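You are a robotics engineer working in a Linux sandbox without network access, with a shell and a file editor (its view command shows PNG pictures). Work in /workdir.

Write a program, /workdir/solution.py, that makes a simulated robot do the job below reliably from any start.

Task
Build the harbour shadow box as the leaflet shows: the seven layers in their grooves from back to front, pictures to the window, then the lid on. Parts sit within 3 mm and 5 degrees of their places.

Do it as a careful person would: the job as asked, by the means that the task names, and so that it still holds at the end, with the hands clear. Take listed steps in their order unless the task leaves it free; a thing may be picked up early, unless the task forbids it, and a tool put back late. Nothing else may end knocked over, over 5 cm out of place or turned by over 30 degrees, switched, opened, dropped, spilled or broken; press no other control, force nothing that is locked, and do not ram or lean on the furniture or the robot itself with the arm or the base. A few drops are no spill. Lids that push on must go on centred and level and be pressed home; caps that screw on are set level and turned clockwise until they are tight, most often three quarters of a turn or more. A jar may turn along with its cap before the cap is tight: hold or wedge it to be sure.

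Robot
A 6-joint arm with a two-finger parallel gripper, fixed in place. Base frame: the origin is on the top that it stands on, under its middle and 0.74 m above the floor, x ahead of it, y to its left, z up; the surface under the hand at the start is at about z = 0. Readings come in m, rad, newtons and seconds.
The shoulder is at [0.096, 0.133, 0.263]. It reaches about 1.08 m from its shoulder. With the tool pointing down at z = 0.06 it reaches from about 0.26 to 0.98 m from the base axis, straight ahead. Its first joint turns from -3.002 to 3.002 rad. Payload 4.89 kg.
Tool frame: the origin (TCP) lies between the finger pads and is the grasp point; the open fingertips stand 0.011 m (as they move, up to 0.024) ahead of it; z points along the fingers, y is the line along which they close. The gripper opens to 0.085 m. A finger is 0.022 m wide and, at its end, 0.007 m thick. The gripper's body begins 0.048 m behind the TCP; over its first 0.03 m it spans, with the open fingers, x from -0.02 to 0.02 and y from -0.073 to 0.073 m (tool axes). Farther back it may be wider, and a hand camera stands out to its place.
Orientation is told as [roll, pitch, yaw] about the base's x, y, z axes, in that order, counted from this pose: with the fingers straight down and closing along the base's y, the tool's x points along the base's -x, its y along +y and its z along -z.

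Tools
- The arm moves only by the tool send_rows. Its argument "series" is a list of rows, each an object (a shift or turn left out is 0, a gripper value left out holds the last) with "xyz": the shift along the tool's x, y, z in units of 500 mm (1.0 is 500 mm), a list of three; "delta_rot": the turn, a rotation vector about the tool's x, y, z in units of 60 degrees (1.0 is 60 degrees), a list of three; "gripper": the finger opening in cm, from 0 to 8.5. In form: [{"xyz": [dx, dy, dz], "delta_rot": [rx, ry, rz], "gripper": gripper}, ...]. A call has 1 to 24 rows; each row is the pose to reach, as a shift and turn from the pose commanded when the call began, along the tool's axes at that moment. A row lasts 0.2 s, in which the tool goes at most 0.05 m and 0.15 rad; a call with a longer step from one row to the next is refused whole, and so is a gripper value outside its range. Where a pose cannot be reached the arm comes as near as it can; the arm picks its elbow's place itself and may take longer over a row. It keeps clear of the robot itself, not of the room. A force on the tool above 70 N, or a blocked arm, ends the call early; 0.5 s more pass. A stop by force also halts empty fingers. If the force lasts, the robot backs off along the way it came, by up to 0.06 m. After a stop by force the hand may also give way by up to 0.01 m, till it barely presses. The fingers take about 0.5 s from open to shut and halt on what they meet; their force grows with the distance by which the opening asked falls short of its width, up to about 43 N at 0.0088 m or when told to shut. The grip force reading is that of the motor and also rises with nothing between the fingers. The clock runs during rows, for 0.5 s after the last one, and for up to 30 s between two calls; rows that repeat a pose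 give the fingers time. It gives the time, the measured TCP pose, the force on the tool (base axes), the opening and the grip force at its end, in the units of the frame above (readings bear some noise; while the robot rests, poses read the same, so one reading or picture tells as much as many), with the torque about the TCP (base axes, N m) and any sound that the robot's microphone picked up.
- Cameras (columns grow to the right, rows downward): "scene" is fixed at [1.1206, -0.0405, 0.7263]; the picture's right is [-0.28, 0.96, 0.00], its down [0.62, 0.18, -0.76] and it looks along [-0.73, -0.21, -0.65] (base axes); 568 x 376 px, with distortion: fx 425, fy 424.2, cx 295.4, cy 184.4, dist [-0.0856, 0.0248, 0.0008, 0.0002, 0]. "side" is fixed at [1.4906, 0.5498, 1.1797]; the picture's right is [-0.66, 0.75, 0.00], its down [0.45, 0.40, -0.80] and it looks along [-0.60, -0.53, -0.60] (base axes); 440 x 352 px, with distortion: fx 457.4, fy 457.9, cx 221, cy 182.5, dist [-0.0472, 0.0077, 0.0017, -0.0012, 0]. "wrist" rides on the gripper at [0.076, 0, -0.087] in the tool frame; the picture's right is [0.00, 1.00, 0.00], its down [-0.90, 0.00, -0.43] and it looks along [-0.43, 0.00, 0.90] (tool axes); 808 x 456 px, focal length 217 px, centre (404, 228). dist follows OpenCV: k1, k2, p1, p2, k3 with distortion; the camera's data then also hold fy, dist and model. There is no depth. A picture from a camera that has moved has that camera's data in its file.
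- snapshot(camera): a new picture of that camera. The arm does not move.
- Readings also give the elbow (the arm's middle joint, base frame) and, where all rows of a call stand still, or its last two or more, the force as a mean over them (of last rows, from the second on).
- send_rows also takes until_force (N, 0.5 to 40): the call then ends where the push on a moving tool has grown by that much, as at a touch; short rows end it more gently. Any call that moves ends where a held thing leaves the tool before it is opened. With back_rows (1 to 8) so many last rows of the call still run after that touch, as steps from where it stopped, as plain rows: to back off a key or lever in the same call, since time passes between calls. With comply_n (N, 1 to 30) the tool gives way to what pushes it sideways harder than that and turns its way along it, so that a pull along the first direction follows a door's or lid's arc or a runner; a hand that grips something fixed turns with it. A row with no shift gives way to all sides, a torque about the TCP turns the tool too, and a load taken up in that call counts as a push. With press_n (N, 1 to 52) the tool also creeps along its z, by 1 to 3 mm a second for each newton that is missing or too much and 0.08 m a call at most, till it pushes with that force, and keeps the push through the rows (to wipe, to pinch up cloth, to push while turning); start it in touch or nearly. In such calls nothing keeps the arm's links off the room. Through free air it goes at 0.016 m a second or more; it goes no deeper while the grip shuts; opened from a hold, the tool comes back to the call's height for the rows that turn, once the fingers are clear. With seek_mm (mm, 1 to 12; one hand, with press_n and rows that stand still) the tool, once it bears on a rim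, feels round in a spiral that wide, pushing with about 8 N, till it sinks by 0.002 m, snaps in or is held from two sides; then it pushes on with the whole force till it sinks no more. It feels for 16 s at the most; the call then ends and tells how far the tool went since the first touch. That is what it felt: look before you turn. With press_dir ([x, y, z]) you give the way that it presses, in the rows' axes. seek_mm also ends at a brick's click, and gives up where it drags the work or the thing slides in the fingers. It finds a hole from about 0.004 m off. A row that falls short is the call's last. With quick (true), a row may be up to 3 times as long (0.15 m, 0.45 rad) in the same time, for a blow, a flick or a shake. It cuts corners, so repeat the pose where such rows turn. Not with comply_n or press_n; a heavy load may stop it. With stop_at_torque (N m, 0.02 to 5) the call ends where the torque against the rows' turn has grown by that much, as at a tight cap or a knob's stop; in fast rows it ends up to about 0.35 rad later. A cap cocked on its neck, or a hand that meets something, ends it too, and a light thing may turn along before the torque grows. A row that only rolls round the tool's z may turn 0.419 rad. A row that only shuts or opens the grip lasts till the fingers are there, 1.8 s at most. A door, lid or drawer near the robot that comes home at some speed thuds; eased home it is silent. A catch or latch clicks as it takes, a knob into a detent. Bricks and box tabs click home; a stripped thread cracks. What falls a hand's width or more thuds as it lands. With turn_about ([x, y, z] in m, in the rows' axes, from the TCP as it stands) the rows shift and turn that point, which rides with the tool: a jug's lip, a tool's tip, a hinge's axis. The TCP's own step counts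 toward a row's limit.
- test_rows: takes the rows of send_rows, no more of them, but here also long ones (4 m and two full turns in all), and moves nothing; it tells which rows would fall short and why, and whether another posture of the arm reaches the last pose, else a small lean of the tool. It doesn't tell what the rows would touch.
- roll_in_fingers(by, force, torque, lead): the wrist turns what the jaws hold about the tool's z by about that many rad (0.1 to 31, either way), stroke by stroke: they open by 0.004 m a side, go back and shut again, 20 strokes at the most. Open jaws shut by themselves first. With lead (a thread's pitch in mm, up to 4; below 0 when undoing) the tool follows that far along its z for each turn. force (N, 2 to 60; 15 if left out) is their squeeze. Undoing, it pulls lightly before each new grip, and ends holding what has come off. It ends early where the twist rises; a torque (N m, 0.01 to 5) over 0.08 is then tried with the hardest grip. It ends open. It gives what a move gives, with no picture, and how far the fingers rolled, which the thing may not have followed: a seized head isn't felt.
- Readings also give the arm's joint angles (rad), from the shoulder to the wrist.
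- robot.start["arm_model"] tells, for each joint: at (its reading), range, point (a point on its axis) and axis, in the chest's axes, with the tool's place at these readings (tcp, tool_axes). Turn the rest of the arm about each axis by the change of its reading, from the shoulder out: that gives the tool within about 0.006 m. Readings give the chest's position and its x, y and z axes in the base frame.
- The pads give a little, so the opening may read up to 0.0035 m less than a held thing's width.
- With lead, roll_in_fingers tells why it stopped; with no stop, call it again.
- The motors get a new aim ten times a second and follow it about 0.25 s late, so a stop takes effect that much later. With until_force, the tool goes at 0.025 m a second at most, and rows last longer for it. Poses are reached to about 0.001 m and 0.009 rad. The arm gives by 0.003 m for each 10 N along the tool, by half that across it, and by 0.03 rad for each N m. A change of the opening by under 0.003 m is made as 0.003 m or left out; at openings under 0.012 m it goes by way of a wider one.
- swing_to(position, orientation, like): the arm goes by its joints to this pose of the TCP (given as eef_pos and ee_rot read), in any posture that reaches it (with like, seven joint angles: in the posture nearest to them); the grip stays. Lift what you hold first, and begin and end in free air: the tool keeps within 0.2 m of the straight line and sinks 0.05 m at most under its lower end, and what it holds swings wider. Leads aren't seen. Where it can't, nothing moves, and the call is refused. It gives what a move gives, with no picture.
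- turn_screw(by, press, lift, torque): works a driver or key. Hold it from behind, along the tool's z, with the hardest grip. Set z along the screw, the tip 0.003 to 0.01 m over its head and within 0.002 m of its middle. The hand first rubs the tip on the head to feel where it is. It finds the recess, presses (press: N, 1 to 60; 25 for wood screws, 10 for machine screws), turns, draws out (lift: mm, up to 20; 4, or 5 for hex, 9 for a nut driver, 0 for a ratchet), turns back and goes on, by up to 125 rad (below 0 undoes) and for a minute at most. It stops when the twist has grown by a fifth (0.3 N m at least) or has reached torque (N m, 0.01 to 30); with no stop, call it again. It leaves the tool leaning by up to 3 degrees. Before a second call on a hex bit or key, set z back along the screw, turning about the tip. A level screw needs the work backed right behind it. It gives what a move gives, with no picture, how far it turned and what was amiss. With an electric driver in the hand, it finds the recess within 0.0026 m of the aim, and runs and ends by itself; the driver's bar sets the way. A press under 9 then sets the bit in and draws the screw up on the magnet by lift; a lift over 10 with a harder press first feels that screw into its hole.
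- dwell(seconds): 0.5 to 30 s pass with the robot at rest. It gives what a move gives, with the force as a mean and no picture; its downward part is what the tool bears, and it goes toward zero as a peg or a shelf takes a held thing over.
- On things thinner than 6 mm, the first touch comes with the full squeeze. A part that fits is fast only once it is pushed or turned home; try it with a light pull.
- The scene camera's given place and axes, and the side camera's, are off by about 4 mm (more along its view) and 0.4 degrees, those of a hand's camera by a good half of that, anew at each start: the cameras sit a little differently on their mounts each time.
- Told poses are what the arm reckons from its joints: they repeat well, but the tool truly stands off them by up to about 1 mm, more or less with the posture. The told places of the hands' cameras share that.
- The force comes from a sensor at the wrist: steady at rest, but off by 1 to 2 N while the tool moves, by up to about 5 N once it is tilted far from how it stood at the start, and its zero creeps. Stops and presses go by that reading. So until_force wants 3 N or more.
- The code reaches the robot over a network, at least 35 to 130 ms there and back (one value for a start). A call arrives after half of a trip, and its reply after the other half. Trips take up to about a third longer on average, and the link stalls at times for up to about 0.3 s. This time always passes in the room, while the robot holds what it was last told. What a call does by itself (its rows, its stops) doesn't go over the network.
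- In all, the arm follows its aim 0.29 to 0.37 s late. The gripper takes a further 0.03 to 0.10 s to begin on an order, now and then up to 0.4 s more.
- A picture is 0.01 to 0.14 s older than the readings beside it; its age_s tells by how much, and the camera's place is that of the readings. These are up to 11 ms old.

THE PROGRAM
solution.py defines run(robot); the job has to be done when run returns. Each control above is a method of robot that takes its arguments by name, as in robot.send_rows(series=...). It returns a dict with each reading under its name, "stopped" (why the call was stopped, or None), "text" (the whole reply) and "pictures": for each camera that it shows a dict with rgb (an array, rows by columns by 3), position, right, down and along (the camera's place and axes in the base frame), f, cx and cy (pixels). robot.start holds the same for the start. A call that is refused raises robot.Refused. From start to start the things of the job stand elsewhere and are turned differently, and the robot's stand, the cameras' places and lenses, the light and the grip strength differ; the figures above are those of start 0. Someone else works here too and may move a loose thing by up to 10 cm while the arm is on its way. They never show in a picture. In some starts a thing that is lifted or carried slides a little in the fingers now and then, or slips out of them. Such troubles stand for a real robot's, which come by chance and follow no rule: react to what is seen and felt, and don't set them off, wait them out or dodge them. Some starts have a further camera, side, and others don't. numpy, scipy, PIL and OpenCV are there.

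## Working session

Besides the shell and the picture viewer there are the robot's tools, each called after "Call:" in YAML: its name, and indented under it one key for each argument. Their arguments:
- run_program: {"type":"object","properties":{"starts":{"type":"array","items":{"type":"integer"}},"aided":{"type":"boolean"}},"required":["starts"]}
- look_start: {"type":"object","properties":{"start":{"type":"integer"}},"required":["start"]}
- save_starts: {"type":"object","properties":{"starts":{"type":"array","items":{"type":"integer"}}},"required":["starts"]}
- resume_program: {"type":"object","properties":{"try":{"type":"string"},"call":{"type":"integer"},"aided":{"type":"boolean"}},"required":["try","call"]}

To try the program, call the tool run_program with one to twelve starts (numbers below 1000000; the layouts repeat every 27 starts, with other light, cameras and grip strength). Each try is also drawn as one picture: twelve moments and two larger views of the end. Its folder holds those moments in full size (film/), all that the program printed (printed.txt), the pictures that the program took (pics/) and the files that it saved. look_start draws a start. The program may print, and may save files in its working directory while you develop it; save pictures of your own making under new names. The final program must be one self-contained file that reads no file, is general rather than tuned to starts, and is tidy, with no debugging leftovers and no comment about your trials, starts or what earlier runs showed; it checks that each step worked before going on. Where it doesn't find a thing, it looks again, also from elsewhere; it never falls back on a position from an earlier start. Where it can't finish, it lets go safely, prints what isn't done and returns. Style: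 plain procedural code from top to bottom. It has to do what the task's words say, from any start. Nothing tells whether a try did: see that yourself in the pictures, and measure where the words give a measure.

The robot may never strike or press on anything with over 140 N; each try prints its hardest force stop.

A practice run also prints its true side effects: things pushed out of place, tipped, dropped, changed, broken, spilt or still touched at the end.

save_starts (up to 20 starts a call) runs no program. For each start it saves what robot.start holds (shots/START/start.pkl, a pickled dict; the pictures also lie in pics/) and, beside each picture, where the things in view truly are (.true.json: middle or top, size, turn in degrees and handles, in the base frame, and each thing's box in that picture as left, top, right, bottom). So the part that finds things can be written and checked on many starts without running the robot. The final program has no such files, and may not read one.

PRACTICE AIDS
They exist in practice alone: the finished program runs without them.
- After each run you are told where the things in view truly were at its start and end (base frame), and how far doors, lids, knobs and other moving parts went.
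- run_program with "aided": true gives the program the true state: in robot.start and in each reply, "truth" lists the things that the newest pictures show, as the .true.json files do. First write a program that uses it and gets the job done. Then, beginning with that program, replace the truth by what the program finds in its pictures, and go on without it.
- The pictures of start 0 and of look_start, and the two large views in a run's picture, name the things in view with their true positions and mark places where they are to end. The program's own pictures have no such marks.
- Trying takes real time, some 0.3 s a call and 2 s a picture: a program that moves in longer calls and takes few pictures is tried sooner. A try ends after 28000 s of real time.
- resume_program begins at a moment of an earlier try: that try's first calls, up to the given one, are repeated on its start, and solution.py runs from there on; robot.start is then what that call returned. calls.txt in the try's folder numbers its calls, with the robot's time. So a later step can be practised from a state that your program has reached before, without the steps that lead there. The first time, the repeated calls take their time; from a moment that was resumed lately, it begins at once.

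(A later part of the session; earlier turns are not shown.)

```bash
cd /workdir; cat src/40_finding.py src/45_fallen_finding.py
```

```text
# ---------------------------------------------------------------- finding the things

def find_mat(views, leeway=0.03):
    """The pose of the green patch that comes nearest to the mat's size, or None."""
    grid = plane_grid((0.3, 0), 0.9, MAT_THICKNESS, 0.005)
    seen = [in_sight(view, grid, [BASE_PLATE]) & (unit(view.pose[0] - grid)[..., 2] > 0.35) for view in views]
    colours = [read(cv2.blur(view.rgb, (3, 3)), project(view, grid)) for view in views]
    mat, least_miss = None, leeway
    for over_red, votes in product((1.2, 1.12, 1.05), (0.55, 0.4, 0.25)):
        green = sum(is_green(colour, over_red) & there for colour, there in zip(colours, seen))
        mask = cv2.morphologyEx((green > votes * sum(seen)).astype(np.uint8), cv2.MORPH_OPEN, np.ones((3, 3)))
        count, labels = cv2.connectedComponents(cv2.morphologyEx(mask, cv2.MORPH_CLOSE, np.ones((21, 21))))
        for spots in (grid[(labels == label) & (mask > 0)] for label in range(1, count)):
            middle, size, angle = cv2.minAreaRect(spots[:, :2].astype(np.float32))
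            miss = np.abs(np.sort(size)[::-1] / 2 - MAT_HALF).sum()
            if miss < least_miss:
                yaw = (np.radians(angle + 90 * (size[1] > size[0])) + np.pi / 2) % np.pi - np.pi / 2
                mat, least_miss = (np.array([*middle, MAT_THICKNESS]), turn(UP * yaw)), miss
    note("mat miss", least_miss)
    return mat


def look_over(job, pose, along, across, height):
    """Views from a grid of places over the pose, row by row; near the robot, from farther out and leaning in."""
    views = []
    for spot in placed(pose, [(x, y, 0) for k, x in enumerate(along) for y in across[::(-1) ** k]]):
        tool = at_height((spot, tool_axes(yaw_of(pose[1]))), height)
        for outward in np.arange(0.03, 0.3, 0.03):
            if elbow_is_clear(job, tool):
                views.append(look_from(job, *tool))
                break
            tool = at_height((spot + [outward, 0, 0], tool_axes(yaw_of(pose[1]), 0.35)), height)
    return views


def window_side(views, case):
    """Positive where the mat shows through the case's front wall, negative where through its back wall."""
    shares = []
    for side in (1, -1):
        wall = np.array([[x, side * OPENING_DEPTH / 2, -z] for x in np.linspace(-0.05, 0.05, 11)
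                         for z in np.linspace(0.035, 0.095, 11)])
        green = []
        for view in views:
            eye = placed(inverse(case), view.pose[0])
            at_rim = wall + (eye - wall) * wall[:, 2:] / (wall[:, 2:] - eye[2])
            inside = (np.abs(at_rim[:, :2]) < [OPENING_LENGTH / 2 - 0.008, OPENING_DEPTH / 2 - 0.006]).all(axis=1)
            if inside.any():
                green += list(is_green(colours_at([view], placed(case, wall[inside]))))
        shares.append(np.mean(green) if green else 0.0)
    return shares[0] - shares[1]


def find_case(job):
    """Finds the mat and the case on it, and uses the case's rim to calibrate the hand camera."""
    fixed = [camera for camera in ("scene", "side") if camera in job.robot.start["pictures"]]
    views = []
    for attempt in range(3):
        overview = [snapshot(job, camera) for camera in fixed[attempt:attempt + 1]] or views or [snapshot(job)]
        mat = find_mat(overview, 0.15)
        if mat is None:
            views += look_over(job, (np.zeros(3), np.eye(3)), (0.45, 0.7), (-0.35, 0, 0.35), 0.42)
            mat = find_mat(views, 0.15)
        if mat is None:
            continue
        fresh = look_over(job, mat, (-0.08, 0.14 + 0.05 * attempt), (-0.08, 0.1), LOOK_HEIGHT + 0.02 * attempt)
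        views += fresh
        guesses = sweep_plane(fresh, mat[0], 0.36, MAT_THICKNESS + CASE_HEIGHT, RIM_LINES, 3, [BASE_PLATE])
        case, share = max((fit_pose(fresh, guess, rim_model, [0.01, 0.01, 0.01, 1e-5, 1e-5, 0.05], (4, 2.5, 1.5))
                           for guess in guesses), key=lambda fit: fit[1])
        note("case first", case[0], yaw_of(case[1]), share)
        if share < 0.6:
            continue
        yaw = (yaw_of(case[1]) + np.pi / 2) % np.pi - np.pi / 2
        for swing, lean, back, height in ((-np.pi / 2, 0, 0.06, 0.24), (0, 0, 0.04, 0.26),
                                          (np.pi / 2, 0, 0.06, 0.24), (0, 0.45, 0.06, 0.23)):
            spot = case[0] + turn(UP * (yaw + swing)) @ [back, 0, 0]
            fresh.append(look_from(job, *at_height((spot, tool_axes(yaw + swing, lean)), height)))
        mount, case, share = calibrate(fresh, case)
        note("calibrated", mount * 1000, case[0], yaw_of(case[1]), share)
        if share < 0.8:
            continue
        job.mount, job.mat = mount, find_mat(fresh + overview) or mat
        views = survey(job)
        job.mat = find_mat(views) or job.mat
        side = window_side(fresh + views, case)
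        note("window", side, "mat", job.mat[0], yaw_of(job.mat[1]))
        if abs(side) > 0.15:
            job.case = case if side > 0 else (case[0], case[1] @ turn(UP * np.pi))
            job.wood = np.median(colours_at(fresh, placed(case, spread(RIM_LINES[:4] + RIM_LINES[4:], 20) / 2)), axis=0)
            return views
    raise GiveUp("the case was not found")


def case_has_shifted(job, view):
    """Checks the case's place in the view, and finds it anew if it isn't there."""
    case, share = fit_pose([view], job.case, rim_model, [0.002, 0.002, 1e-5, 1e-5, 1e-5, 0.01], (4, 2, 1.5))
    note("case check", (case[0] - job.case[0]) * 1000, share)
    if share > 0.7 and np.linalg.norm(case[0] - job.case[0]) < 0.002:
        return False
    job.searches += 1
    if job.searches > 6:
        raise GiveUp("the case does not stay in its place")
    axes = job.case[1] @ turn(UP * np.pi * (job.case[1][0, 0] < 0))
    views = look_over(job, (job.case[0], axes), (0.03, 0.1), (-0.06, 0.06), 0.31)
    guesses = [guess for lift in (0, 0.008) for guess in sweep_plane(views, job.case[0], 0.22, job.case[0][2] + lift, RIM_LINES, 2)]
    case, share = max((fit_pose(views, guess, rim_model, [0.005, 0.005, 0.005, 0.03, 0.03, 0.03], (4, 2.5, 1.5))
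                       for guess in guesses), key=lambda fit: fit[1])
    note("case anew", case[0], turn_between(job.case[1], case[1]), share)
    if share < 0.5:
        raise GiveUp("the case was lost from sight")
    job.case = case[0], case[1] @ turn(UP * np.pi * (case[1][:, 0] @ job.case[1][:, 0] < 0))
    return True


def survey(job, shift=0.0):
    """Views of the whole mat from above."""
    along, across = np.array([[-0.125, 0.06, 0.255], [-0.175, 0, 0.215]]) + shift
    return look_over(job, job.mat, along, across, LOOK_HEIGHT)


def obstacles(job):
    return [BASE_PLATE, case_box(job.case)]


def colour_gap(colour, paint, by_brightness=0.45):
    """How unlike two colours are, going mostly by their hue."""
    ratio = np.log(np.maximum(colour, 0.02) / paint)
    return np.hypot(np.linalg.norm(ratio - ratio.mean()), by_brightness * ratio.mean())


def face_colours(job, views, layer, bars=LAYER_LINES[2:3], boxes=()):
    """The colours of the front and back of a layer's bars, as a share of the case's wood; None for an unseen side."""
    colours = []
    spots = np.concatenate([spread(bars - inset * unit(bars.mean(axis=1, keepdims=True)), 25, 0.1) for inset in (0.005, 0.007)])
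    for side in (1, -1):
        points = placed(layer, spots.reshape(-1, 3) + [0, side * LAYER_THICKNESS / 2, 0])
        facing = [view for view in views if side * unit(view.pose[0] - points.mean(axis=0)) @ layer[1][:, 1] > 0.22]
        samples = colours_at(facing, points, boxes or obstacles(job)) if facing else []
        colours.append((np.median(samples, axis=0) + 0.5) / job.wood if len(samples) > 15 else None)
    return colours


def paint_gap(front, back, name):
    return (0.5 if front is None else colour_gap(front, PAINTS[name])) + \
           (0.15 if back is None else 0.5 * colour_gap(back, BARE_BACK))


def find_standing_layers(job, views, names):
    """Poses of those of the named layers that the views show upright on the mat."""
    top = job.case[0][2] - CASE_HEIGHT + LAYER_HEIGHT
    fits = []
    for guess in sweep_plane(views, job.mat[0], MAT_HALF[0] + 0.08, top, rectangle(LAYER_WIDTH, 0)[:1], 28, obstacles(job)):
        if (np.abs(placed(inverse(job.mat), guess[0])[:2]) < MAT_HALF + 0.03).all():
            fits.append(fit_pose(views, raised(guess, -LAYER_HEIGHT / 2), standing_model,
                                 [0.01, 0.004, 0.0005, 0.03, 0.002, 0.03], (6, 3, 1.5), obstacles(job)))
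    layers, costs = [], []
    for pose, share in sorted(fits, key=lambda fit: -fit[1]):
        if share > 0.55 and all(np.linalg.norm(pose[0] - other[0][0]) > 0.025 for other in layers):
            front, back = face_colours(job, views, pose)
            note("standing", pose[0], yaw_of(pose[1]), share, front, back)
            layers.append((pose, (pose[0], pose[1] @ turn(UP * np.pi))))
            costs.append([[paint_gap(*sides, name) + 0.5 * (1 - share) for sides in ((front, back), (back, front))]
                          for name in names])
    if not layers:
        return {}
    costs = np.array(costs)
    pairs = zip(*linear_sum_assignment(np.minimum(costs.min(axis=2), 0.6)))
    note(np.round(costs.min(axis=2), 2))
    return {names[n]: layers[k][costs[k, n].argmin()] for k, n in pairs if costs[k, n].min() < 0.6}


def looks_like_lid(views, lid, boxes):
    """Whether the views show a blue knob on a face that isn't blue."""
    facing = [view for view in views if placed(inverse(lid), view.pose[0])[2] > KNOB_HEIGHT]
    if not facing:
        return False
    knob = plane_grid((0, 0), 0.005, 0.75 * KNOB_HEIGHT, 0.003).reshape(-1, 3)
    face = spread(np.vstack([0.45 * LID_LINES, 0.7 * LID_LINES]), 10).reshape(-1, 3)
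    on_knob, on_face = (is_blue(colours_at(facing, placed(lid, points), boxes)) for points in (knob, face))
    return on_knob.sum() > 0.7 * len(on_knob) and on_face.sum() < 0.1 * len(on_face)


def find_lid(job, views, guesses=()):
    """The lid's pose, or None. Besides any guesses it tries level poses under whatever could be its blue knob."""
    boxes = obstacles(job)
    knobs = []
    for height in np.arange(0.03, 0.19, 0.01):
        grid = plane_grid(job.mat[0], MAT_HALF[0] + 0.14, height, 0.005)
        seen = [in_sight(view, grid, boxes) for view in views]
        blue = sum(is_blue(read(view.rgb, project(view, grid))) & there for view, there in zip(views, seen))
        share = (blue / (sum(seen) + 0.7)) ** 2
        score = cv2.blur(share, (4, 4)) - 2 * cv2.blur(share, (15, 15))
        peaks = (score > 0.15) & (score == cv2.dilate(score, np.ones((9, 9))))
        knobs += zip(score[peaks], grid[peaks])
    tried, guesses, soft = [], list(guesses), softened(views, 1.5)
    for _, knob in sorted(knobs, key=lambda knob: -knob[0]):
        if len(tried) < 5 and all(np.linalg.norm(knob - other) > 0.025 for other in tried):
            tried.append(knob)
            for drop in (0.01, 0.017, 0.024):
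                poses = [(knob - UP * drop, turn(UP * yaw)) for yaw in np.arange(0, np.pi, 0.04)]
                guesses.append(poses[outline_score(soft, np.array([placed(pose, LID_LINES) for pose in poses]), boxes).argmax()])
    fits = [fit_pose(views, guess, lid_model, [0.006] * 3 + [0.1] * 3, (7, 4, 2.5, 1.5), boxes) for guess in guesses]
    fits = [(lid, share) for lid, share in fits if share > 0.7 and looks_like_lid(views, lid, boxes)]
    note("LID FITS", *[f"{lid[0][0]:.3f} {share:.2f};" for lid, share in sorted(fits, key=lambda fit: -fit[1])[:6]])
    return max(fits, key=lambda fit: fit[1])[0] if fits else None


def find_leaflet(job, views):
    """The pose of the sheet that leans beside the mat."""
    feet = [chained(job.mat, (np.array([x, side * (MAT_HALF[1] + gap), 0]), turn(UP * np.pi * (side < 0)) @ turn([LEAFLET_SLOPE, 0, 0])))
            for side in (1, -1) for x in np.arange(-0.15, 0.15, 0.004) for gap in np.arange(0.004, 0.06, 0.004)]
    guesses = [(placed(foot, [0, LEAFLET_HEIGHT / 2, 0]), foot[1]) for foot in feet]
    scores = outline_score(softened(views, 1.5), np.array([placed(guess, LEAFLET_LINES) for guess in guesses]), obstacles(job))
    return fit_pose(views, guesses[scores.argmax()], lambda pose, eye: (LEAFLET_LINES, LEAFLET_LINES),
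                    [0.01, 0.01, 0.01, 0.03, 0.03, 0.03], (6, 3, 1.5), obstacles(job))[0]


def calibrate_scene(job):
    """The scene camera's pose, fitted to the edges of the things that the hand camera has found."""
    def model(pose, eye):
        parts = [[placed(home, lines) for lines in standing_model(home, eye)] for home in job.homes.values()]
        parts += [[placed(job.case, RIM_LINES)] * 2, [placed(job.leaflet, LEAFLET_LINES)] * 2]
        return [placed(inverse(job.case), np.concatenate(lines)) for lines in zip(*parts)]

    view = snapshot(job, "scene")
    shift = best_shift(view, placed(job.case, model(job.case, view.pose[0])[0]), view.pose[1], 0.03)
    seen, share = fit_pose([view], (job.case[0] + shift, job.case[1]), model, [0.003] * 3 + [0.005] * 3, (3, 2, 1.5, 1.5))
    note("scene camera", (seen[0] - job.case[0]) @ view.pose[1] * 1000, share)
    return chained(chained(job.case, inverse(seen)), view.pose)


def find_parts(job, views):
    """Finds the other things, and keeps the views to tell later what has changed."""
    for attempt in (1, 2, 3):
        job.layers = find_standing_layers(job, views, list(PAINTS))
        if len(job.layers) == len(PAINTS):
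            break
        views = survey(job, 0.015 * attempt)
    job.homes = dict(job.layers)
    job.lid = job.lid_home = find_lid(job, views)
    job.leaflet = find_leaflet(job, views)
    note("leaflet", job.leaflet[0], yaw_of(job.leaflet[1]))
    job.scene_pose = calibrate_scene(job)
    job.first_views = [SimpleNamespace(**{**vars(view), "slopes": None}) for view in views]


def covered(view, pose, corners):
    """The pixels that lie within the outline of these corners of a thing."""
    outline = cv2.convexHull(np.clip(project(view, placed(pose, corners)), -9999, 9999).astype(np.int32))
    return cv2.dilate(cv2.fillConvexPoly(np.zeros_like(view.free), outline, 1), np.ones((5, 5))) > 0


def changed_by_work(job, name, view):
    """The pixels that show the places from which layers were taken, or the layers that are in their grooves."""
    front = np.vstack([RIM_LINES[6] - UP * 0.015, RIM_LINES[6] - UP * (CASE_HEIGHT - 0.015)])
    inside = covered(view, job.case, RIM_LINES[4:, 0])
    if placed(inverse(job.case), view.pose[0])[1] > 0:
        inside |= covered(view, job.case, front)
    masks = [covered(view, home, 1.04 * LAYER_LINES[:, 0]) for other, home in job.homes.items() if other == name or other not in job.todo]
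    masks += [covered(view, job.lid_home, 1.04 * LID_LINES[:, 0])] if name == "lid" and job.lid_home else []
    masks += [covered(view, seat, np.vstack([LAYER_LINES[:, 0], LAYER_LINES[:, 0] - [0, GROOVE_PITCH, 0]])) & inside
              for seat in seated_layers(job)]
    return np.any(masks + [view.free == 0], axis=0)


def changes_in(job, name, view, first):
    """For each pixel of a view: whether it can be compared with the first view from there, and how new it is."""
    rows, columns = np.indices(view.free.shape)
    rays = np.dstack([(np.dstack([columns, rows]) - view.centre) / view.focal, np.ones(rows.shape)])
    pixels = project(first, placed(view.pose, 0.35 * rays))
    before, now = (np.log(cv2.GaussianBlur(rgb, (0, 0), 0.7) + 12)
                   for rgb in (read(first.rgb, pixels), view.rgb.astype(np.float32)))
    before += np.median((now - before)[view.free > 0], axis=0)
    change = now - np.clip(now, cv2.erode(before, None), cv2.dilate(before, None))
    shade = change.mean(axis=2, keepdims=True)
    news = np.clip((np.linalg.norm(change - 0.75 * shade, axis=2) - 0.03) / 0.07, 0, 1)
    known = ~changed_by_work(job, name, view)
    return np.dstack([known, known * news]).astype(np.float32)


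def share_new(views, maps, points):
    """The share of the views' evidence that says that something new is at these groups of points."""
    known, new = np.moveaxis(sum(read(image, project(view, points)) for view, image in zip(views, maps)).mean(axis=-2), -1, 0)
    return new / (known + 0.5)


def frame_is_new(views, maps, name, places, axes, margin):
    """For each pose: how far the layer's frame there would be new, and what lies beside it would not."""
    lines, outward = layer_edges(name)
    frame, beside = (spread(lines + aside * outward[:, None], 5, 0.1).reshape(-1, 3) for aside in (-0.005, margin))
    own, other = (share_new(views, maps, places[:, None] + points @ axes.transpose(0, 2, 1)) for points in (frame, beside))
    return own - 0.7 * other


def best_of_each_kind(places, axes, scores, count, alike):
    """The indices of the best poses, with only so many of those that are alike."""
    kept = []
    for k in np.argsort(-scores):
        near = (np.linalg.norm(places[kept] - places[k], axis=1) < 0.02) & (np.abs((axes[kept] * axes[k]).sum(1)).min(1) > 0.9)
        kept += [k] * int(near.sum() < alike)
        if len(kept) == count:
            break
    return kept


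def with_edges_at(view, mask):
    return SimpleNamespace(**{**vars(view), "slopes": view.slopes * cv2.dilate(mask.astype(np.uint8), np.ones((5, 5)))[..., None]})


def search_news(job, name, views, maps):
    """Poses at which the layer would explain what is new in the views."""
    chance, count = np.random.default_rng(), 30000
    views = [with_edges_at(view, changes[..., 1] > 0.3) for view, changes in zip(views, maps)]
    spots = np.concatenate([plane_grid(job.mat[0], MAT_HALF[0] + 0.15, height, 0.008).reshape(-1, 3)
                            for height in np.arange(0.002, 0.2, 0.008)])
    weight = share_new(views, maps, spots[:, None]).astype(float) ** 4
    axes = Rotation.from_euler("ZXY", chance.uniform(0, 2 * np.pi, (count, 3)) * (chance.random((count, 3)) < [1, 1, 0.4])).as_matrix()
    on_frame = chance.choice(spread(layer_edges(name)[0][:4], 20).reshape(-1, 3), count)
    places = chance.choice(spots, count, p=weight / weight.sum()) - (axes @ on_frame[..., None])[..., 0]
    for keep, size, by_edges in ((3000, 0.014, 0), (1200, 0.009, 1), (600, 0.005, 2), (300, 0.003, 3), (300, 0.0015, 3)):
        soft = softened(views, 400 * size), [cv2.GaussianBlur(image, (0, 0), 200 * size) for image in maps]

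        def score(places, axes):
            lines = places[:, None, None] + layer_edges(name)[0] @ axes.transpose(0, 2, 1)[:, None]
            sunk = np.maximum(-lines[..., 2].min(axis=(1, 2)) - size, 0)
            edges = by_edges and by_edges * outline_score(soft[0], lines, count=6)
            return frame_is_new(*soft, name, places, axes, 0.003 + size) + edges - 10 * sunk

        scores = score(places, axes)
        best = best_of_each_kind(places, axes, scores, keep, 8)
        places, axes, scores = places[best], axes[best], scores[best]
        for _ in range(24):
            flips = chance.choice(FLIPS, len(places), p=(0.82, 0.06, 0.06, 0.06))
            tried = places + chance.normal(0, 0.6 * size, places.shape), turn(chance.normal(0, 10 * size, places.shape)) @ axes @ flips
            results = score(*tried)
            better = results > scores
            places[better], axes[better], scores[better] = tried[0][better], tried[1][better], results[better]
    return [(places[k], axes[k]) for k in best_of_each_kind(places, axes, scores, 16, 1)]


def facing_evidence(job, name, views, layer):
    """Positive where the colours say that the layer's picture looks the way that this pose has it."""
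    evidence = 0.0
    for side, colour in zip((1, -1), face_colours(job, views, layer, LAYER_LINES, surroundings(job, name))):
        if colour is not None:
            bare, painted = colour_gap(colour, BARE_BACK, 0), colour_gap(colour, PAINTS[name], 0)
            evidence += np.clip(side * (bare - painted), -0.15, 0.15) - max(min(bare, painted) - 0.2, 0)
    return evidence


def disc_evidence(job, views, layer):
    """The same for the sun layer, going by the orange disc that lies above the middle of its picture."""
    above, below = (face_colours(job, views, layer, np.array([[(-0.005, 0, z), (0.005, 0, z)]]), surroundings(job, "sun"))
                    for z in (0.022, -0.022))
    return sum(0.15 - abs(min(np.log(upper[0] / upper[2] * lower[2] / lower[0]), 0.3) - expected)
               for upper, lower, expected in zip(above, below, (0.3, 0)) if upper is not None and lower is not None)


def fit_fallen(job, name, views, maps, guess, reaches):
    """Fits a layer to the views, and scores its edges, its newness, its colours and whether it rests on something."""
    layer, share = fit_pose(views, guess, partial(layer_model, name=name), [0.006] * 3 + [0.1] * 3, reaches,
                            [BASE_PLATE, *case_walls(job)])
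    gap = gaps_to(placed(layer, spread(LAYER_LINES, 20, 0)), surroundings(job, name)).min()
    new = frame_is_new(views, maps, name, layer[0][None], layer[1][None], 0.004)[0]
    facing = disc_evidence(job, views, layer) if name == "sun" else facing_evidence(job, name, views, layer)
    middle = placed(layer, 0.7 * spread(LAYER_LINES, 10).reshape(-1, 3))
    overlap = sum(np.mean(gap_to(middle, layer_box(seat, GROOVE_PITCH)) < 0) for seat in seated_layers(job))
    score = (2 * share + 2 * min(new, 0.2) + 0.5 * new + facing - 30 * max(abs(gap) - 0.005, 0) - 1.5 * overlap
             + (layer[1] * job.last_known[1]).sum(axis=0) @ [0.05, 0, 0.02])
    return SimpleNamespace(pose=layer, share=share, score=score, more=(new, facing, gap, overlap))


def best_fallen(job, name, views, maps, guesses):
    """The best fit, also among those that are a bar's width or less aside from a good one, or turned over."""
    def best(fits, poses, reaches):
        return sorted(fits + [fit_fallen(job, name, views, maps, pose, reaches) for pose in poses], key=lambda fit: -fit.score)[:3]

    fits = best([], guesses + search_news(job, name, views, maps), (6, 4, 2.5, 1.5))
    fits = best(fits, [(placed(fit.pose, [x, 0, z]), fit.pose[1]) for fit in fits[:2]
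                       for x, z in product((-0.011, 0, 0.011), (-0.012, 0, 0.012)) if x or z], (4, 2.5, 1.5))
    fits = best(fits, [(fit.pose[0], fit.pose[1] @ flip) for fit in fits for flip in FLIPS[1:]], (4, 2.5, 1.5))
    for _ in range(2):
        fits = best(fits, [nudged(fits[0].pose, sign * step) for sign in (1, -1) for step in SMALL_STEPS], (2.5, 2, 1.5))
    note("FITS", *[f"{fit.score:.2f}" for fit in fits])
    return fits[0]


def look_near(job, corners):
    """Close views from four sides of a thing with these corners."""
    x, y, _ = placed(inverse(job.mat), corners.mean(axis=0))
    across = np.clip(y, 0.06 - MAT_HALF[1], MAT_HALF[1]) + np.array([-0.085, 0.085])
    return look_over(job, job.mat, (x - 0.02, x + 0.08), across, max(CLEAR_HEIGHT + 0.01, corners[:, 2].max() + 0.07))


def find_fallen(job, name, views):
    """The pose of a layer that has left its stand, or None. The views are from the places of the first views."""
    maps = [changes_in(job, name, view, first) for view, first in zip(views, job.first_views)]
    views = [with_edges_at(view, changes[..., 1] > 0.4 * changes[..., 0] - 0.1) for view, changes in zip(views, maps)]
    fit = best_fallen(job, name, views, maps, [job.last_known])
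    for _ in range(2):
        note("FALLEN far", fit.pose[0], fit.pose[1][:, 1], fit.pose[1][:, 2], fit.share, np.array(fit.more))
        looked_at = fit.pose
        fit = best_fallen(job, name, views + look_near(job, placed(looked_at, LAYER_LINES[:, 0])), maps, [looked_at])
        note("FALLEN near", fit.pose[0], fit.pose[1][:, 1], fit.pose[1][:, 2], fit.share, np.array(fit.more))
        if fit.share > 0.5 and np.linalg.norm(fit.pose[0] - looked_at[0]) < 0.06:
            return fit.pose
    return None


def find_fallen_lid(job, views):
    """The pose of the lid however it lies, or None. The views are from the places of the first views."""
    maps = [changes_in(job, "lid", view, first) for view, first in zip(views, job.first_views)]
    guesses = [(place + axes[:, 1] * side * LID_TOP / 4, axes @ turn([-side * np.pi / 2, 0, 0]))
               for place, axes in search_news(job, "lid", views, maps) for side in (1, -1)]
    return find_lid(job, views, guesses)
```

```bash
cd /workdir; cat src/50_layers.py src/55_fallen.py
```

```text
# ---------------------------------------------------------------- the layers

def grip_on_layer(job):
    """The tool's pose in the axes of a layer that it holds, with the camera on the robot's side of the case."""
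    axes = FINGERS_DOWN if job.case[1][0, 0] > 0 else turn(UP * np.pi) @ FINGERS_DOWN
    return UP * (LAYER_HEIGHT / 2 + FINGERTIPS - GRIP_DEPTH), axes


def holds_layer(job):
    return 0.001 < job.reply["gripper_width"] < 0.0031


def look_at_layer(job, name):
    """The pose of a standing layer from two close views; None where it doesn't stand upright in its place."""
    layer = job.layers[name]
    top = placed(layer, UP * LAYER_HEIGHT / 2)
    axes = tool_axes(wrist_yaw(layer[1] @ grip_on_layer(job)[1]))
    views = [look_from(job, top + axes @ [-0.055, side, -0.107], axes)
             for side in sorted((-0.06, 0.06), key=lambda side: side * (top - job.aim[0]) @ axes[:, 1])]
    layer, share = fit_pose(views, layer, standing_model, [0.004, 0.004, 0.001, 0.03, 0.003, 0.02], (7, 3, 1.5), obstacles(job))
    front, back = face_colours(job, views, layer)
    note("close", name, layer[0], turn_between(np.eye(3), layer[1]), share, front, back, paint_gap(front, back, name))
    return layer if share > 0.55 and paint_gap(front, back, name) < 0.55 and is_standing(job, layer) else None


def is_standing(job, layer):
    foot = layer[0][2] - LAYER_HEIGHT / 2 - (job.case[0][2] - CASE_HEIGHT)
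    return layer[1][2, 2] > 0.998 and abs(foot) < 0.003


def locate_layer(job, name):
    """Looks where the layer last stood, then all over the mat and round it."""
    layer = look_at_layer(job, name) if name in job.layers else None
    for _ in range(3):
        if layer is None:
            views = [look_from(job, *first.tool) for first in job.first_views]
            job.layers = find_standing_layers(job, views, job.todo[:-1])
            layer = name in job.layers and look_at_layer(job, name) or find_fallen(job, name, views)
    if layer is None:
        raise GiveUp(f"the {name} layer was not found")
    job.last_known = layer
    return layer


def take_layer(job, layer):
    """Grips a standing layer by its top bar and lifts it out of its stand."""
    job.held = grip_on_layer(job)
    grasp = chained(layer, job.held)
    grasp = grasp[0], tool_axes(wrist_yaw(grasp[1]))
    if move(job, *way_to(job, raised(grasp, GRIP_DEPTH + 0.012), CLEAR_HEIGHT), grip=0.025):
        return False
    if move(job, grasp, until_force=5):
        return False
    set_grip(job, 0)
    if not holds_layer(job):
        return False
    job.taken_from = grasp
    return not move(job, raised(grasp, 0.02), step=0.01) and holds_layer(job)


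def over_case(job, spot, bottom, swing=0.0):
    """The tool's pose that has the held layer at this place in the case, its bottom edge this far above the rim."""
    return chained(chained(job.case, (np.array([*spot, bottom + LAYER_HEIGHT / 2]), turn(UP * swing))), job.held)


def slide_in_fingers(job, name):
    """Shows the held layer to the scene camera. Gives how far it has slid along its width, slid down and rolled."""
    x, y, _ = placed(inverse(job.case), job.scene_pose[0])
    facing = np.arctan2(-x, y)
    shown = over_case(job, (0, 0), 0.03, (facing + np.pi / 2) % np.pi - np.pi / 2)
    if not holds_layer(job) or move(job, *way_to(job, shown, shown[0][2]), step=0.035, rests=1):
        return 0, 0, 0
    view = snapshot(job, "scene")
    view.pose = job.scene_pose
    thought = chained(tool_pose(job), inverse(job.held))
    shift = best_shift(view, placed(thought, layer_edges(name)[0]), thought[1][:, [0, 2, 1]])
    seen, share = fit_pose([view], (thought[0] + shift, thought[1]), partial(layer_model, name=name),
                           [0.003, 0.0003, 0.003, 0.002, 0.03, 0.002], (4, 2.5, 1.5))
    place, axes = chained(inverse(thought), seen)
    note("slide", place * 1000, axes[2, 0], share)
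    spy_held(job, name, thought)
    return (place[0], -place[2], axes[2, 0]) if share > 0.5 else (0, 0, 0)


def lower_into_groove(job, entry, spot):
    """Dips the layer into the opening askew, where it has room, squares it up and lowers it into its groove."""
    by_wall = abs(spot[1]) > 2.5 * GROOVE_PITCH
    release = over_case(job, spot, SEATED_TOP - LAYER_HEIGHT + GRIP_DEPTH + (0.010 if by_wall else 0.004))
    trouble = (move(job, over_case(job, entry, 0.018, ENTRY_SWING))
               or move(job, over_case(job, entry, -0.0035, ENTRY_SWING), until_force=3.5)
               or move(job, over_case(job, spot, -0.0035), step=0.003, turn_step=0.05)
               or move(job, release, until_force=8))
    note("lowered", trouble, job.reply["eef_pos"], job.reply["ft_force"], job.reply["torque"])
    return job.aim[0][2] < release[0][2] + (0.07 if trouble == "slip" else 0.015)


def insert_layer(job, name, groove):
    """Carries the held layer to its groove. Gives whether it went down into it, or slipped from the fingers before."""
    for attempt, aside in enumerate(((0, 0), (0, 0), (0.002, 0.001), (-0.002, -0.001), (0.002, -0.001), (-0.002, 0.001))):
        spot = np.add(aside, [0, (groove - 3) * GROOVE_PITCH])
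        entry = np.clip(spot, -0.02, 0.02)
        if attempt and holds_layer(job):
            grip_anew(job, upright_on_rim(job, job.held)[0])
        along, down, roll = slide_in_fingers(job, name)
        hover = over_case(job, entry, 0.018, ENTRY_SWING)
        if not holds_layer(job) or move(job, *way_to(job, hover, hover[0][2]), rests=1) == "slip":
            return False
        if case_has_shifted(job, snapshot(job)) or not attempt and (abs(down) > 0.004 or abs(roll) > 0.025):
            continue
        if abs(along) > 0.0025:
            job.held = job.held[0] - [along, 0, 0], job.held[1]
        if lower_into_groove(job, entry, spot):
            return True
    raise GiveUp("a layer would not go into its groove")


def is_seated(job, name, groove):
    """Whether the layer's painted top edge shows at the height of a seated one all along its groove."""
    y = (groove - 3) * GROOVE_PITCH
    axes = job.case[1] @ grip_on_layer(job)[1]
    view = look_from(job, placed(job.case, [0, y - 0.04, 0.075]) - 0.05 * axes[:, 0], axes)
    if case_has_shifted(job, view):
        return is_seated(job, name, groove)
    shares = []
    for aside in np.arange(-0.0015, 0.0016, 0.0005):
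        edge = placed(job.case, [[x, y + aside, SEATED_TOP] for x in np.linspace(-0.066, 0.066, 30)])
        edge = edge[in_sight(view, edge)]
        own, behind = (read(view.rgb, project(view, edge - back * job.case[1][:, 1])) / job.wood for back in (0, 0.0025))
        painted = [colour_gap(colour, PAINTS[name], 0) < 0.3 for colour in own]
        shares.append(np.mean(painted & (np.linalg.norm(own - behind, axis=1) > 0.2)))
    note("seated", name, np.round(shares, 2))
    return max(shares) > 0.7


def seat_of(job, groove):
    return chained(job.case, (np.array([0, (groove - 3) * GROOVE_PITCH, SEATED_TOP - LAYER_HEIGHT / 2]), np.eye(3)))


def seated_layers(job):
    return [seat_of(job, groove) for groove, name in enumerate(PAINTS) if name not in job.todo]


def install_layer(job, name, groove):
    """Takes the layer from wherever it is, as often as it takes to get it seated."""
    job.last_known, tried = job.homes.get(name, seat_of(job, groove)), []
    for _ in range(10):
        layer = locate_layer(job, name)
        spy_found(job, name, layer)
        in_groove = np.linalg.norm(layer[0] - seat_of(job, groove)[0]) < 0.005
        if not in_groove and (take_layer(job, layer) if is_standing(job, layer) else take_fallen(job, name, layer, tried)):
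            in_groove = insert_layer(job, name, groove)
            job.last_known = chained(job.aim, inverse(job.held))
        set_grip(job, 0.012 if in_groove else AJAR)
        if in_groove and is_seated(job, name, groove):
            return
    raise GiveUp(f"the {name} layer could not be put in")


# ---------------------------------------------------------------- layers that have fallen

def case_walls(job):
    walls = [np.vstack([outer, inner - UP * CASE_HEIGHT]) for outer, inner in zip(RIM_LINES[:4], RIM_LINES[4:])]
    return [(placed(job.case, (wall.max(0) + wall.min(0)) / 2), job.case[1], np.ptp(wall, axis=0) / 2) for wall in walls]


def surroundings(job, name):
    """Boxes for all that the hand has to keep off while it takes up the named part."""
    wall = placed(job.leaflet, [0, LEAFLET_HEIGHT / 2, 0]), turn(UP * yaw_of(job.leaflet[1]))
    boxes = [BASE_PLATE, (-UP, np.eye(3), np.array([3, 3, 1])), (*at_height(job.mat, 0), np.array([*MAT_HALF + 0.005, MAT_THICKNESS])),
             (*raised(job.case, -CASE_HEIGHT), np.array([CASE_LENGTH / 2 + 0.008, CASE_DEPTH / 2 + 0.008, 0.008])),
             (placed(job.leaflet, -0.1 * UP), job.leaflet[1], np.array([LEAFLET_WIDTH / 2, LEAFLET_HEIGHT / 2, 0.1])),
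             (placed(wall, [0, 0.52, 0]), wall[1], np.array([3, 0.5, 3])), *case_walls(job)]
    boxes += [layer_box(seat) for seat in seated_layers(job)]
    boxes += [layer_box(layer, 0.008) for other, layer in job.layers.items() if other != name and other in job.todo]
    boxes += [(at_height(home, MAT_THICKNESS + STAND_SIZE[2] / 2)[0], turn(UP * yaw_of(home[1])), STAND_SIZE / 2) for home in job.homes.values()]
    if job.lid and name != "lid":
        boxes += [(*raised(job.lid, -LID_TOP / 2), np.array([CASE_LENGTH, CASE_DEPTH, LID_TOP]) / 2),
                  (*job.lid, np.array([0.012, 0.012, KNOB_HEIGHT]))]
    return boxes


def gaps_to(points, boxes):
    return np.min([gap_to(points, box) for box in boxes], axis=0)


def hand_room(tools, boxes, opening=AJAR):
    """The least gaps that the fingers and the rest of the hand have to the boxes, over these poses of the tool."""
    points = np.vstack([FINGER_POINTS, HAND_BALLS[:, :3]])
    points[:, 1] += np.clip(points[:, 1] / AJAR, -0.5, 0.5) * (opening - AJAR)
    gaps = gaps_to(np.array([placed(tool, points) for tool in tools]), boxes)
    return gaps[:, :len(FINGER_POINTS)].min(), (gaps[:, len(FINGER_POINTS):] - HAND_BALLS[:, 3]).min()


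def tool_at(tips, closing, pointing):
    return tips - FINGERTIPS * pointing, np.stack([np.cross(closing, pointing), closing, pointing], axis=1)


def bar_middles(name):
    """Points on the middle lines of the bars that frame a layer's opening, each with the direction across its bar."""
    lines, outward = layer_edges(name)
    for line, across in zip(lines[4:], outward[4:]):
        length = np.linalg.norm(line[1] - line[0])
        width = np.abs(across) @ [LAYER_WIDTH / 2, 0, LAYER_HEIGHT / 2] + line[0] @ across
        for spot in spread(line, int((length - 0.013) / 0.01), 0.012 / length):
            yield spot - across * width / 2, across


def bar_grips(name, layer):
    """Grips on a frame's bar by its two cut edges, one finger dipping into the opening."""
    upper = np.array([0, np.sign(layer[1][2, 1]), 0])
    for (spot, across), lean, dip, flip in product(bar_middles(name), np.radians(np.arange(-56, 57, 8)), (0.007, 0.002), (1, -1)):
        if dip > 0.005 or abs(lean) < 0.15:
            closing = flip * across
            pointing = turn(closing * lean) @ -upper
            lowest = np.sign(lean) * np.cross(closing, pointing) * np.sign(np.cross(closing, pointing) @ -upper * lean)
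            slope = abs(np.tan(lean)) + 1e-6
            wetted = min(dip / slope, 0.022 / cos(lean) - dip * slope) + dip * slope
            corner = spot + upper * (LAYER_THICKNESS / 2 - dip) + unit(lowest - upper * (lowest @ upper)) * (wetted / 2 - dip * slope)
            held = tool_at(corner - 0.011 * lowest, closing, pointing)
            yield SimpleNamespace(by_bar=True, held=held, path=[chained(layer, held)], ajar=False, opening=AJAR,
                                  finger_room=0.001 if dip > 0.005 else -0.001, cost=1.0 + 0.4 * abs(lean) + 0.3 * (dip < 0.005))


def face_grips(layer):
    """Grips on the faces at the top edge or a side edge. Where the hand has no room along the layer, it comes at
    a tilt, and on the path its lower finger raises the layer about a hinge edge until it lies along the fingers."""
    upper = np.array([0, np.sign(layer[1][2, 1]), 0])
    middles = LAYER_LINES.mean(axis=1)
    lowest = placed(layer, middles)[:, 2].argmin()
    pad = np.array([(x, 0, FINGERTIPS - back) for x in (-0.011, 0, 0.011) for back in np.arange(0, 0.03, 0.001)])
    flat = abs(layer[1][2, 1]) > 0.9
    for edge, slant, overlap, flip in product((1, 2, 3), np.radians(np.arange(-60, 61, 15)), (0.014, 0.01), (1, -1)):
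        hinge = (edge + 2) % 4 if flat else lowest
        pointing = turn(upper * slant) @ -LAYER_OUTWARD[edge]
        if pointing[2] > 0.01:
            continue
        for spot in spread(LAYER_LINES[edge], 9, 0.14):
            held = tool_at(spot + pointing * overlap, flip * upper, pointing)
            covered = placed(held, pad)
            spans = (covered[gap_to(covered, layer_box(ORIGIN)) < 0] - spot) @ LAYER_OUTWARD[hinge]
            for tilt in np.radians(np.arange(0, 51 if hinge != edge else 1, 10)):
                axis = np.cross(upper, LAYER_OUTWARD[hinge]) * tilt
                low, high = np.tan(tilt) * np.array([spans.min(), spans.max()])
                if high - low > AJAR - 0.007:
                    break
                ajar = tilt > 0 and not flat
                aside, stays = (low, AJAR / 2 - 0.001) if ajar else ((low + high) / 2, 0)
                path = [chained(layer, (middles[hinge] + turn(axis * share) @ (spot - middles[hinge])
                                        + turn(axis) @ (held[0] - spot + upper * (aside * (1 - share) + stays - 0.003 * (ajar and not share))),
                                        turn(axis) @ held[1]))
                        for share in ((0, 0.1, 0.5, 1) if tilt else (0,))]
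                cost = (1.5 * (edge != 2) + 0.3 * (tilt > 0) + 1.2 * tilt + 0.6 * abs(slant) + 0.3 * (overlap < 0.012)
                        + 4 * np.linalg.norm(spot - middles[edge]) + 0.1 * (held[1][0, 0] > 0))
                for opening in (AJAR,) if tilt else (AJAR, AJAR / 2):
                    yield SimpleNamespace(by_bar=False, held=held, path=path, ajar=ajar, opening=opening,
                                          finger_room=0.001, cost=cost + 0.4 * (opening < AJAR))


def outward_case(job):
    """The case's pose, turned if need be so that its length points away from the robot."""
    return job.case[0], job.case[1] @ turn(UP * np.pi * (job.case[1][0, 0] < 0))


def flat_on_rim(job, held):
    """The tool's pose that lays a layer held by a bar on the case's rim, its top edge jutting out."""
    upper = -np.sign(held[1][1, 2])
    axes = turn(UP * -0.58) @ np.array([[-upper, 0, 0], [0, 0, 1], [0, upper, 0]])
    return chained(chained(outward_case(job), (np.array([0.025, 0.034, LAYER_THICKNESS / 2]), axes)), held)


def upright_on_rim(job, held):
    """The tool's poses that stand a layer held by its faces across the case's rim, the handiest first."""
    poses = [chained(chained(job.case, (UP * LAYER_HEIGHT / 2, turn(UP * side * swing))), held)
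             for side in (1, -1) for swing in np.linspace(0.95, np.pi - 0.95, 5)]
    return sorted(poses, key=lambda pose: abs(wrist_yaw(pose[1]) - 0.2))


def walk_to_top(held):
    """The tool's way, in a layer's axes, from a grip on its faces to the middle of its top edge."""
    closing = np.array([0, np.sign(held[1][1, 1]), 0])
    x, _, z = placed(held, UP * FINGERTIPS)
    corner = np.array([np.sign(x) * (LAYER_WIDTH / 2 - 0.02), 0, LAYER_HEIGHT / 2 - 0.02])
    path = [backed(held, -0.008), tool_at(corner, closing, unit(-UP - [np.sign(x), 0, 0])),
            tool_at(UP * (LAYER_HEIGHT / 2 - GRIP_DEPTH), closing, -UP)]
    return path if LAYER_WIDTH / 2 - abs(x) < LAYER_HEIGHT / 2 - z else path[2:]


def backed(tool, distance):
    return tool[0] - distance * tool[1][:, 2], tool[1]


def way_round(start, end, pivot=np.zeros(3)):
    """Up, across by way of fingers down, and down again; on high the tool turns about the pivot, given in its axes."""
    first, last = (tool_axes(wrist_yaw(pose[1])) for pose in (start, end))
    turns = [start[1], turn(turn_between(start[1], first) / 2) @ start[1], first,
             tool_axes((wrist_yaw(first) + wrist_yaw(last)) / 2), last, turn(turn_between(last, end[1]) / 2) @ last, end[1]]
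    places = np.linspace(placed(start, pivot), placed(end, pivot), len(turns)) * [1, 1, 0] + UP * TURNING_HEIGHT
    return [(place - axes @ pivot, axes) for place, axes in zip(places, turns)] + [end]


def arm_is_clear(job, tool, boxes, held=None):
    """Whether elbow and wrist keep off the surroundings, and a held layer keeps off the arm."""
    joints = joint_places(job, tool)
    links = spread(np.array([joints[[1, 3]], joints[[3, 4]]]), 8).reshape(-1, 3)
    return (joints[3, 0] > ELBOW_LIMIT and gaps_to(np.vstack([joints[4:6], links[8:]]), boxes).min() > 0.06
            and (held is None or gap_to(links, layer_box(chained(tool, inverse(held)))).min() > 0.085))


def can_carry(job, grip, reach, boxes):
    """Whether the arm can bring a layer with this grip to its rest on the rim and go on from there."""
    carry = [grip.path[-1]] + way_round(grip.path[-1], grip.rest, inverse(grip.held)[0])
    onward = [nudged(grip.rest, np.array([0, 0, 0, 0, 0, roll])) for roll in (0.2, -0.2)]
    if not grip.by_bar:
        onward += [chained(chained(grip.rest, inverse(grip.held)), tool) for tool in walk_to_top(grip.held)]
    return (hand_room(onward, boxes)[1] > 0.003 and all(arm_is_clear(job, tool, boxes, grip.held) for tool in carry[::-1])
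            and in_reach(job, *reach, *carry, *onward))


def are_alike(pose, other):
    return np.linalg.norm(pose[0] - other[0]) < 0.015 and (pose[1] * other[1]).sum() > 2.98


def free_grips(name, layer, boxes, tried):
    """The grips for which the hand has room, the easiest first; those near one that was tried come later."""
    grips = []
    for grip in (*bar_grips(name, layer), *face_grips(layer)):
        grasp = grip.path[0]
        if grasp[1][2, 2] > 0.1 or not -3.6 < wrist_yaw(grasp[1]) < 1.85:
            continue
        grip.start = backed(grasp, 0.035)
        fingers, hand = hand_room([backed(grasp, back) for back in (0.02, 0.01, 0)] + [grip.start], boxes, grip.opening)
        if fingers > grip.finger_room and hand > 0.002:
            descent = [raised(grip.start, height) for height in np.arange(0.015, 0.12, 0.015)]
            hand = min(hand, hand_room([grasp], [layer_box(layer)])[1], *hand_room(descent, boxes + [layer_box(layer)]),
                       hand_room(grip.path[-1:], boxes, grip.opening)[1])
            grip.cost += 60 * max(0.012 - hand, 0) + 60 * max(0.004 - fingers, 0)
            grip.cost += 0.6 * sum(np.linalg.norm(grasp[0] - place) < 0.025 for place in tried)
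            grip.room = fingers, hand
            grips += [grip] * int(hand > 0.002)
    return sorted(grips, key=lambda grip: grip.cost)


def plan_grip(job, name, layer, tried):
    """The easiest grip with which the arm can reach the layer and carry it."""
    boxes, ruled_out = surroundings(job, name), []
    for k, grip in enumerate(free_grips(name, layer, boxes, tried)):
        if any(are_alike(grip.path[0], other) for other in ruled_out):
            continue
        reach = way_round(job.aim, grip.start) + grip.path[:1]
        if all(arm_is_clear(job, tool, boxes) for tool in reach[:3:-1]) and in_reach(job, *reach, grip.path[-1]):
            for grip.rest in [flat_on_rim(job, grip.held)] if grip.by_bar else upright_on_rim(job, grip.held):
                if can_carry(job, grip, reach, boxes):
                    note("RECOVER grip", len(ruled_out), k, "bar" if grip.by_bar else len(grip.path), grip.cost, np.array(grip.room) * 1000, placed(grip.held, UP * FINGERTIPS), grip.held[1][:, 2], grip.path[0][1][:, 2], wrist_yaw(grip.path[0][1]), wrist_yaw(grip.rest[1]))
                    return grip
        ruled_out.append(grip.path[0])
    raise GiveUp(f"the {name} layer lies where the hand cannot get at it")


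def way_clear(job, name, held, rises):
    """The rise and level shift after which a held layer can be lifted straight up with the least brushing against things."""
    outline = placed(chained(job.aim, inverse(held)), spread(LAYER_LINES, 30, 0).reshape(-1, 3))
    boxes = surroundings(job, name)
    near = [box for box in boxes if gap_to(outline[:, None] + UP * np.arange(0, 0.15, 0.03)[:, None], box).min() < 0.08]

    def gaps_after(steps):
        return np.array([gap_to(outline + np.array(steps)[:, None], box).min(axis=1) for box in near])

    def brushing(shift):
        aside = [UP * shift[2] * share for share in (0.5, 1)] + [shift * [share, share, 1] for share in np.linspace(0.15, 1, 7)]
        upward = [shift + UP * lift for lift in np.arange(0.01, 0.13, 0.01)]
        room = np.array(hand_room([(job.aim[0] + step, job.aim[1]) for step in aside + upward], boxes, 0.01))
        closer = np.hstack([at_first - gaps_after(aside), 0.004 - gaps_after(upward)])
        return (np.maximum(closer, 0).sum() + 40 * np.maximum(closer - 0.006, 0).sum()
                + 10 * np.maximum(0.002 - room, 0).sum() + 0.2 * np.linalg.norm(shift[:2]))

    at_first = np.minimum(gaps_after([np.zeros(3)]) + 0.004, 0.004)
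    return min(np.concatenate([plane_grid((0, 0), 0.048, rise, 0.008).reshape(-1, 3) for rise in rises]), key=brushing)


def lift_clear(job, name, held):
    """Draws the held layer out from among things and lifts it. Where it catches, it goes on from there another way."""
    for rises in ((0.006, 0.02, 0.035), (0.02,), (0.0,), (0.02,)):
        shift = way_clear(job, name, held, rises)
        clear = job.aim[0] + shift, job.aim[1]
        trouble = move(job, raised(job.aim, shift[2]), clear, raised(clear, 0.05), until_force=6)
        note("RECOVER clear", shift * 1000, trouble, (job.aim[0] - clear[0]) * 1000, job.reply["ft_force"])
        if trouble != "touch":
            return not trouble
    return False


def take_up(job, name, grip):
    """Takes a fallen layer with this grip and brings it over the case's rim."""
    if move(job, *way_round(job.aim, grip.start), grip=grip.opening, step=0.03, turn_step=0.1):
        return False
    trouble = move(job, backed(grip.path[0], -0.005 * (grip.finger_room < 0)), until_force=3.5)
    short = (grip.path[0][0] - job.aim[0]) @ job.aim[1][:, 2]
    note("RECOVER at grasp", trouble, short * 1000, job.reply["ft_force"])
    if short > 0.006:
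        return False
    if move(job, *grip.path[1:], **({"until_force": 4} if grip.ajar else {"grip": 0, "step": 0.02})):
        return False
    if grip.by_bar:
        grip.held = backed(grip.held, short)
    before = job.aim
    move(job, grip=0, rests=8, comply_n=3)
    job.aim, width = tool_pose(job), job.reply["gripper_width"]
    note("RECOVER shut", width, job.reply["ft_force"], job.reply["torque"], (job.aim[0] - before[0]) * 1000, turn_between(before[1], job.aim[1]))
    if not (0.007 < width < 0.017 if grip.by_bar else 0.001 < width < 0.006):
        return False
    if not lift_clear(job, name, grip.held):
        return False
    carry = way_round(job.aim, raised(grip.rest, 0.03), inverse(grip.held)[0])
    return not move(job, *carry, step=0.03, turn_step=0.1) and job.reply["gripper_width"] > 0.001


def back_off(job, opening):
    """Opens the fingers a little, draws them back and brings the hand upright above everything."""
    set_grip(job, opening)
    out = backed(job.aim, 0.03)
    move(job, out, step=0.015)
    move(job, *way_round(out, (at_height(out, TURNING_HEIGHT)[0], tool_axes(wrist_yaw(out[1]))))[:3], step=0.03)


def grip_anew(job, rest):
    """Stands the layer on the case's rim, which levels it, and slides the loosened fingers to the middle of its top edge."""
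    walk, layer = walk_to_top(job.held), chained(rest, inverse(job.held))
    if (move(job, *way_to(job, raised(rest, 0.03), rest[0][2] + 0.03), step=0.02) != "slip"
            and move(job, raised(rest, -0.004), until_force=5) != "slip"):
        note("RECOVER stood", (job.aim[0] - rest[0]) * 1000, job.reply["ft_force"], job.reply["torque"])
        set_grip(job, 0.006)
        move(job, *(chained(layer, tool) for tool in walk), step=0.01, turn_step=0.08)
        set_grip(job, 0)
        job.held = walk[-1]


def take_fallen(job, name, layer, tried):
    """Gets a fallen layer into the usual grip, and gives whether it has. One that can only be taken by a bar
    is laid on the case's rim instead, where the fingers can get at its faces the next time."""
    grip = plan_grip(job, name, layer, tried)
    if take_up(job, name, grip):
        job.held = grip.held
        if grip.by_bar:
            trouble = move(job, raised(grip.rest, -0.004), until_force=3.5)
            note("RECOVER laid", trouble, (job.aim[0] - grip.rest[0]) * 1000, job.reply["ft_force"], job.reply["torque"])
        else:
            grip_anew(job, grip.rest)
            if holds_layer(job):
                return True
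    else:
        tried.append(grip.path[0][0])
    job.last_known = chained(job.aim, inverse(grip.held))
    back_off(job, grip.opening)
    return False
```

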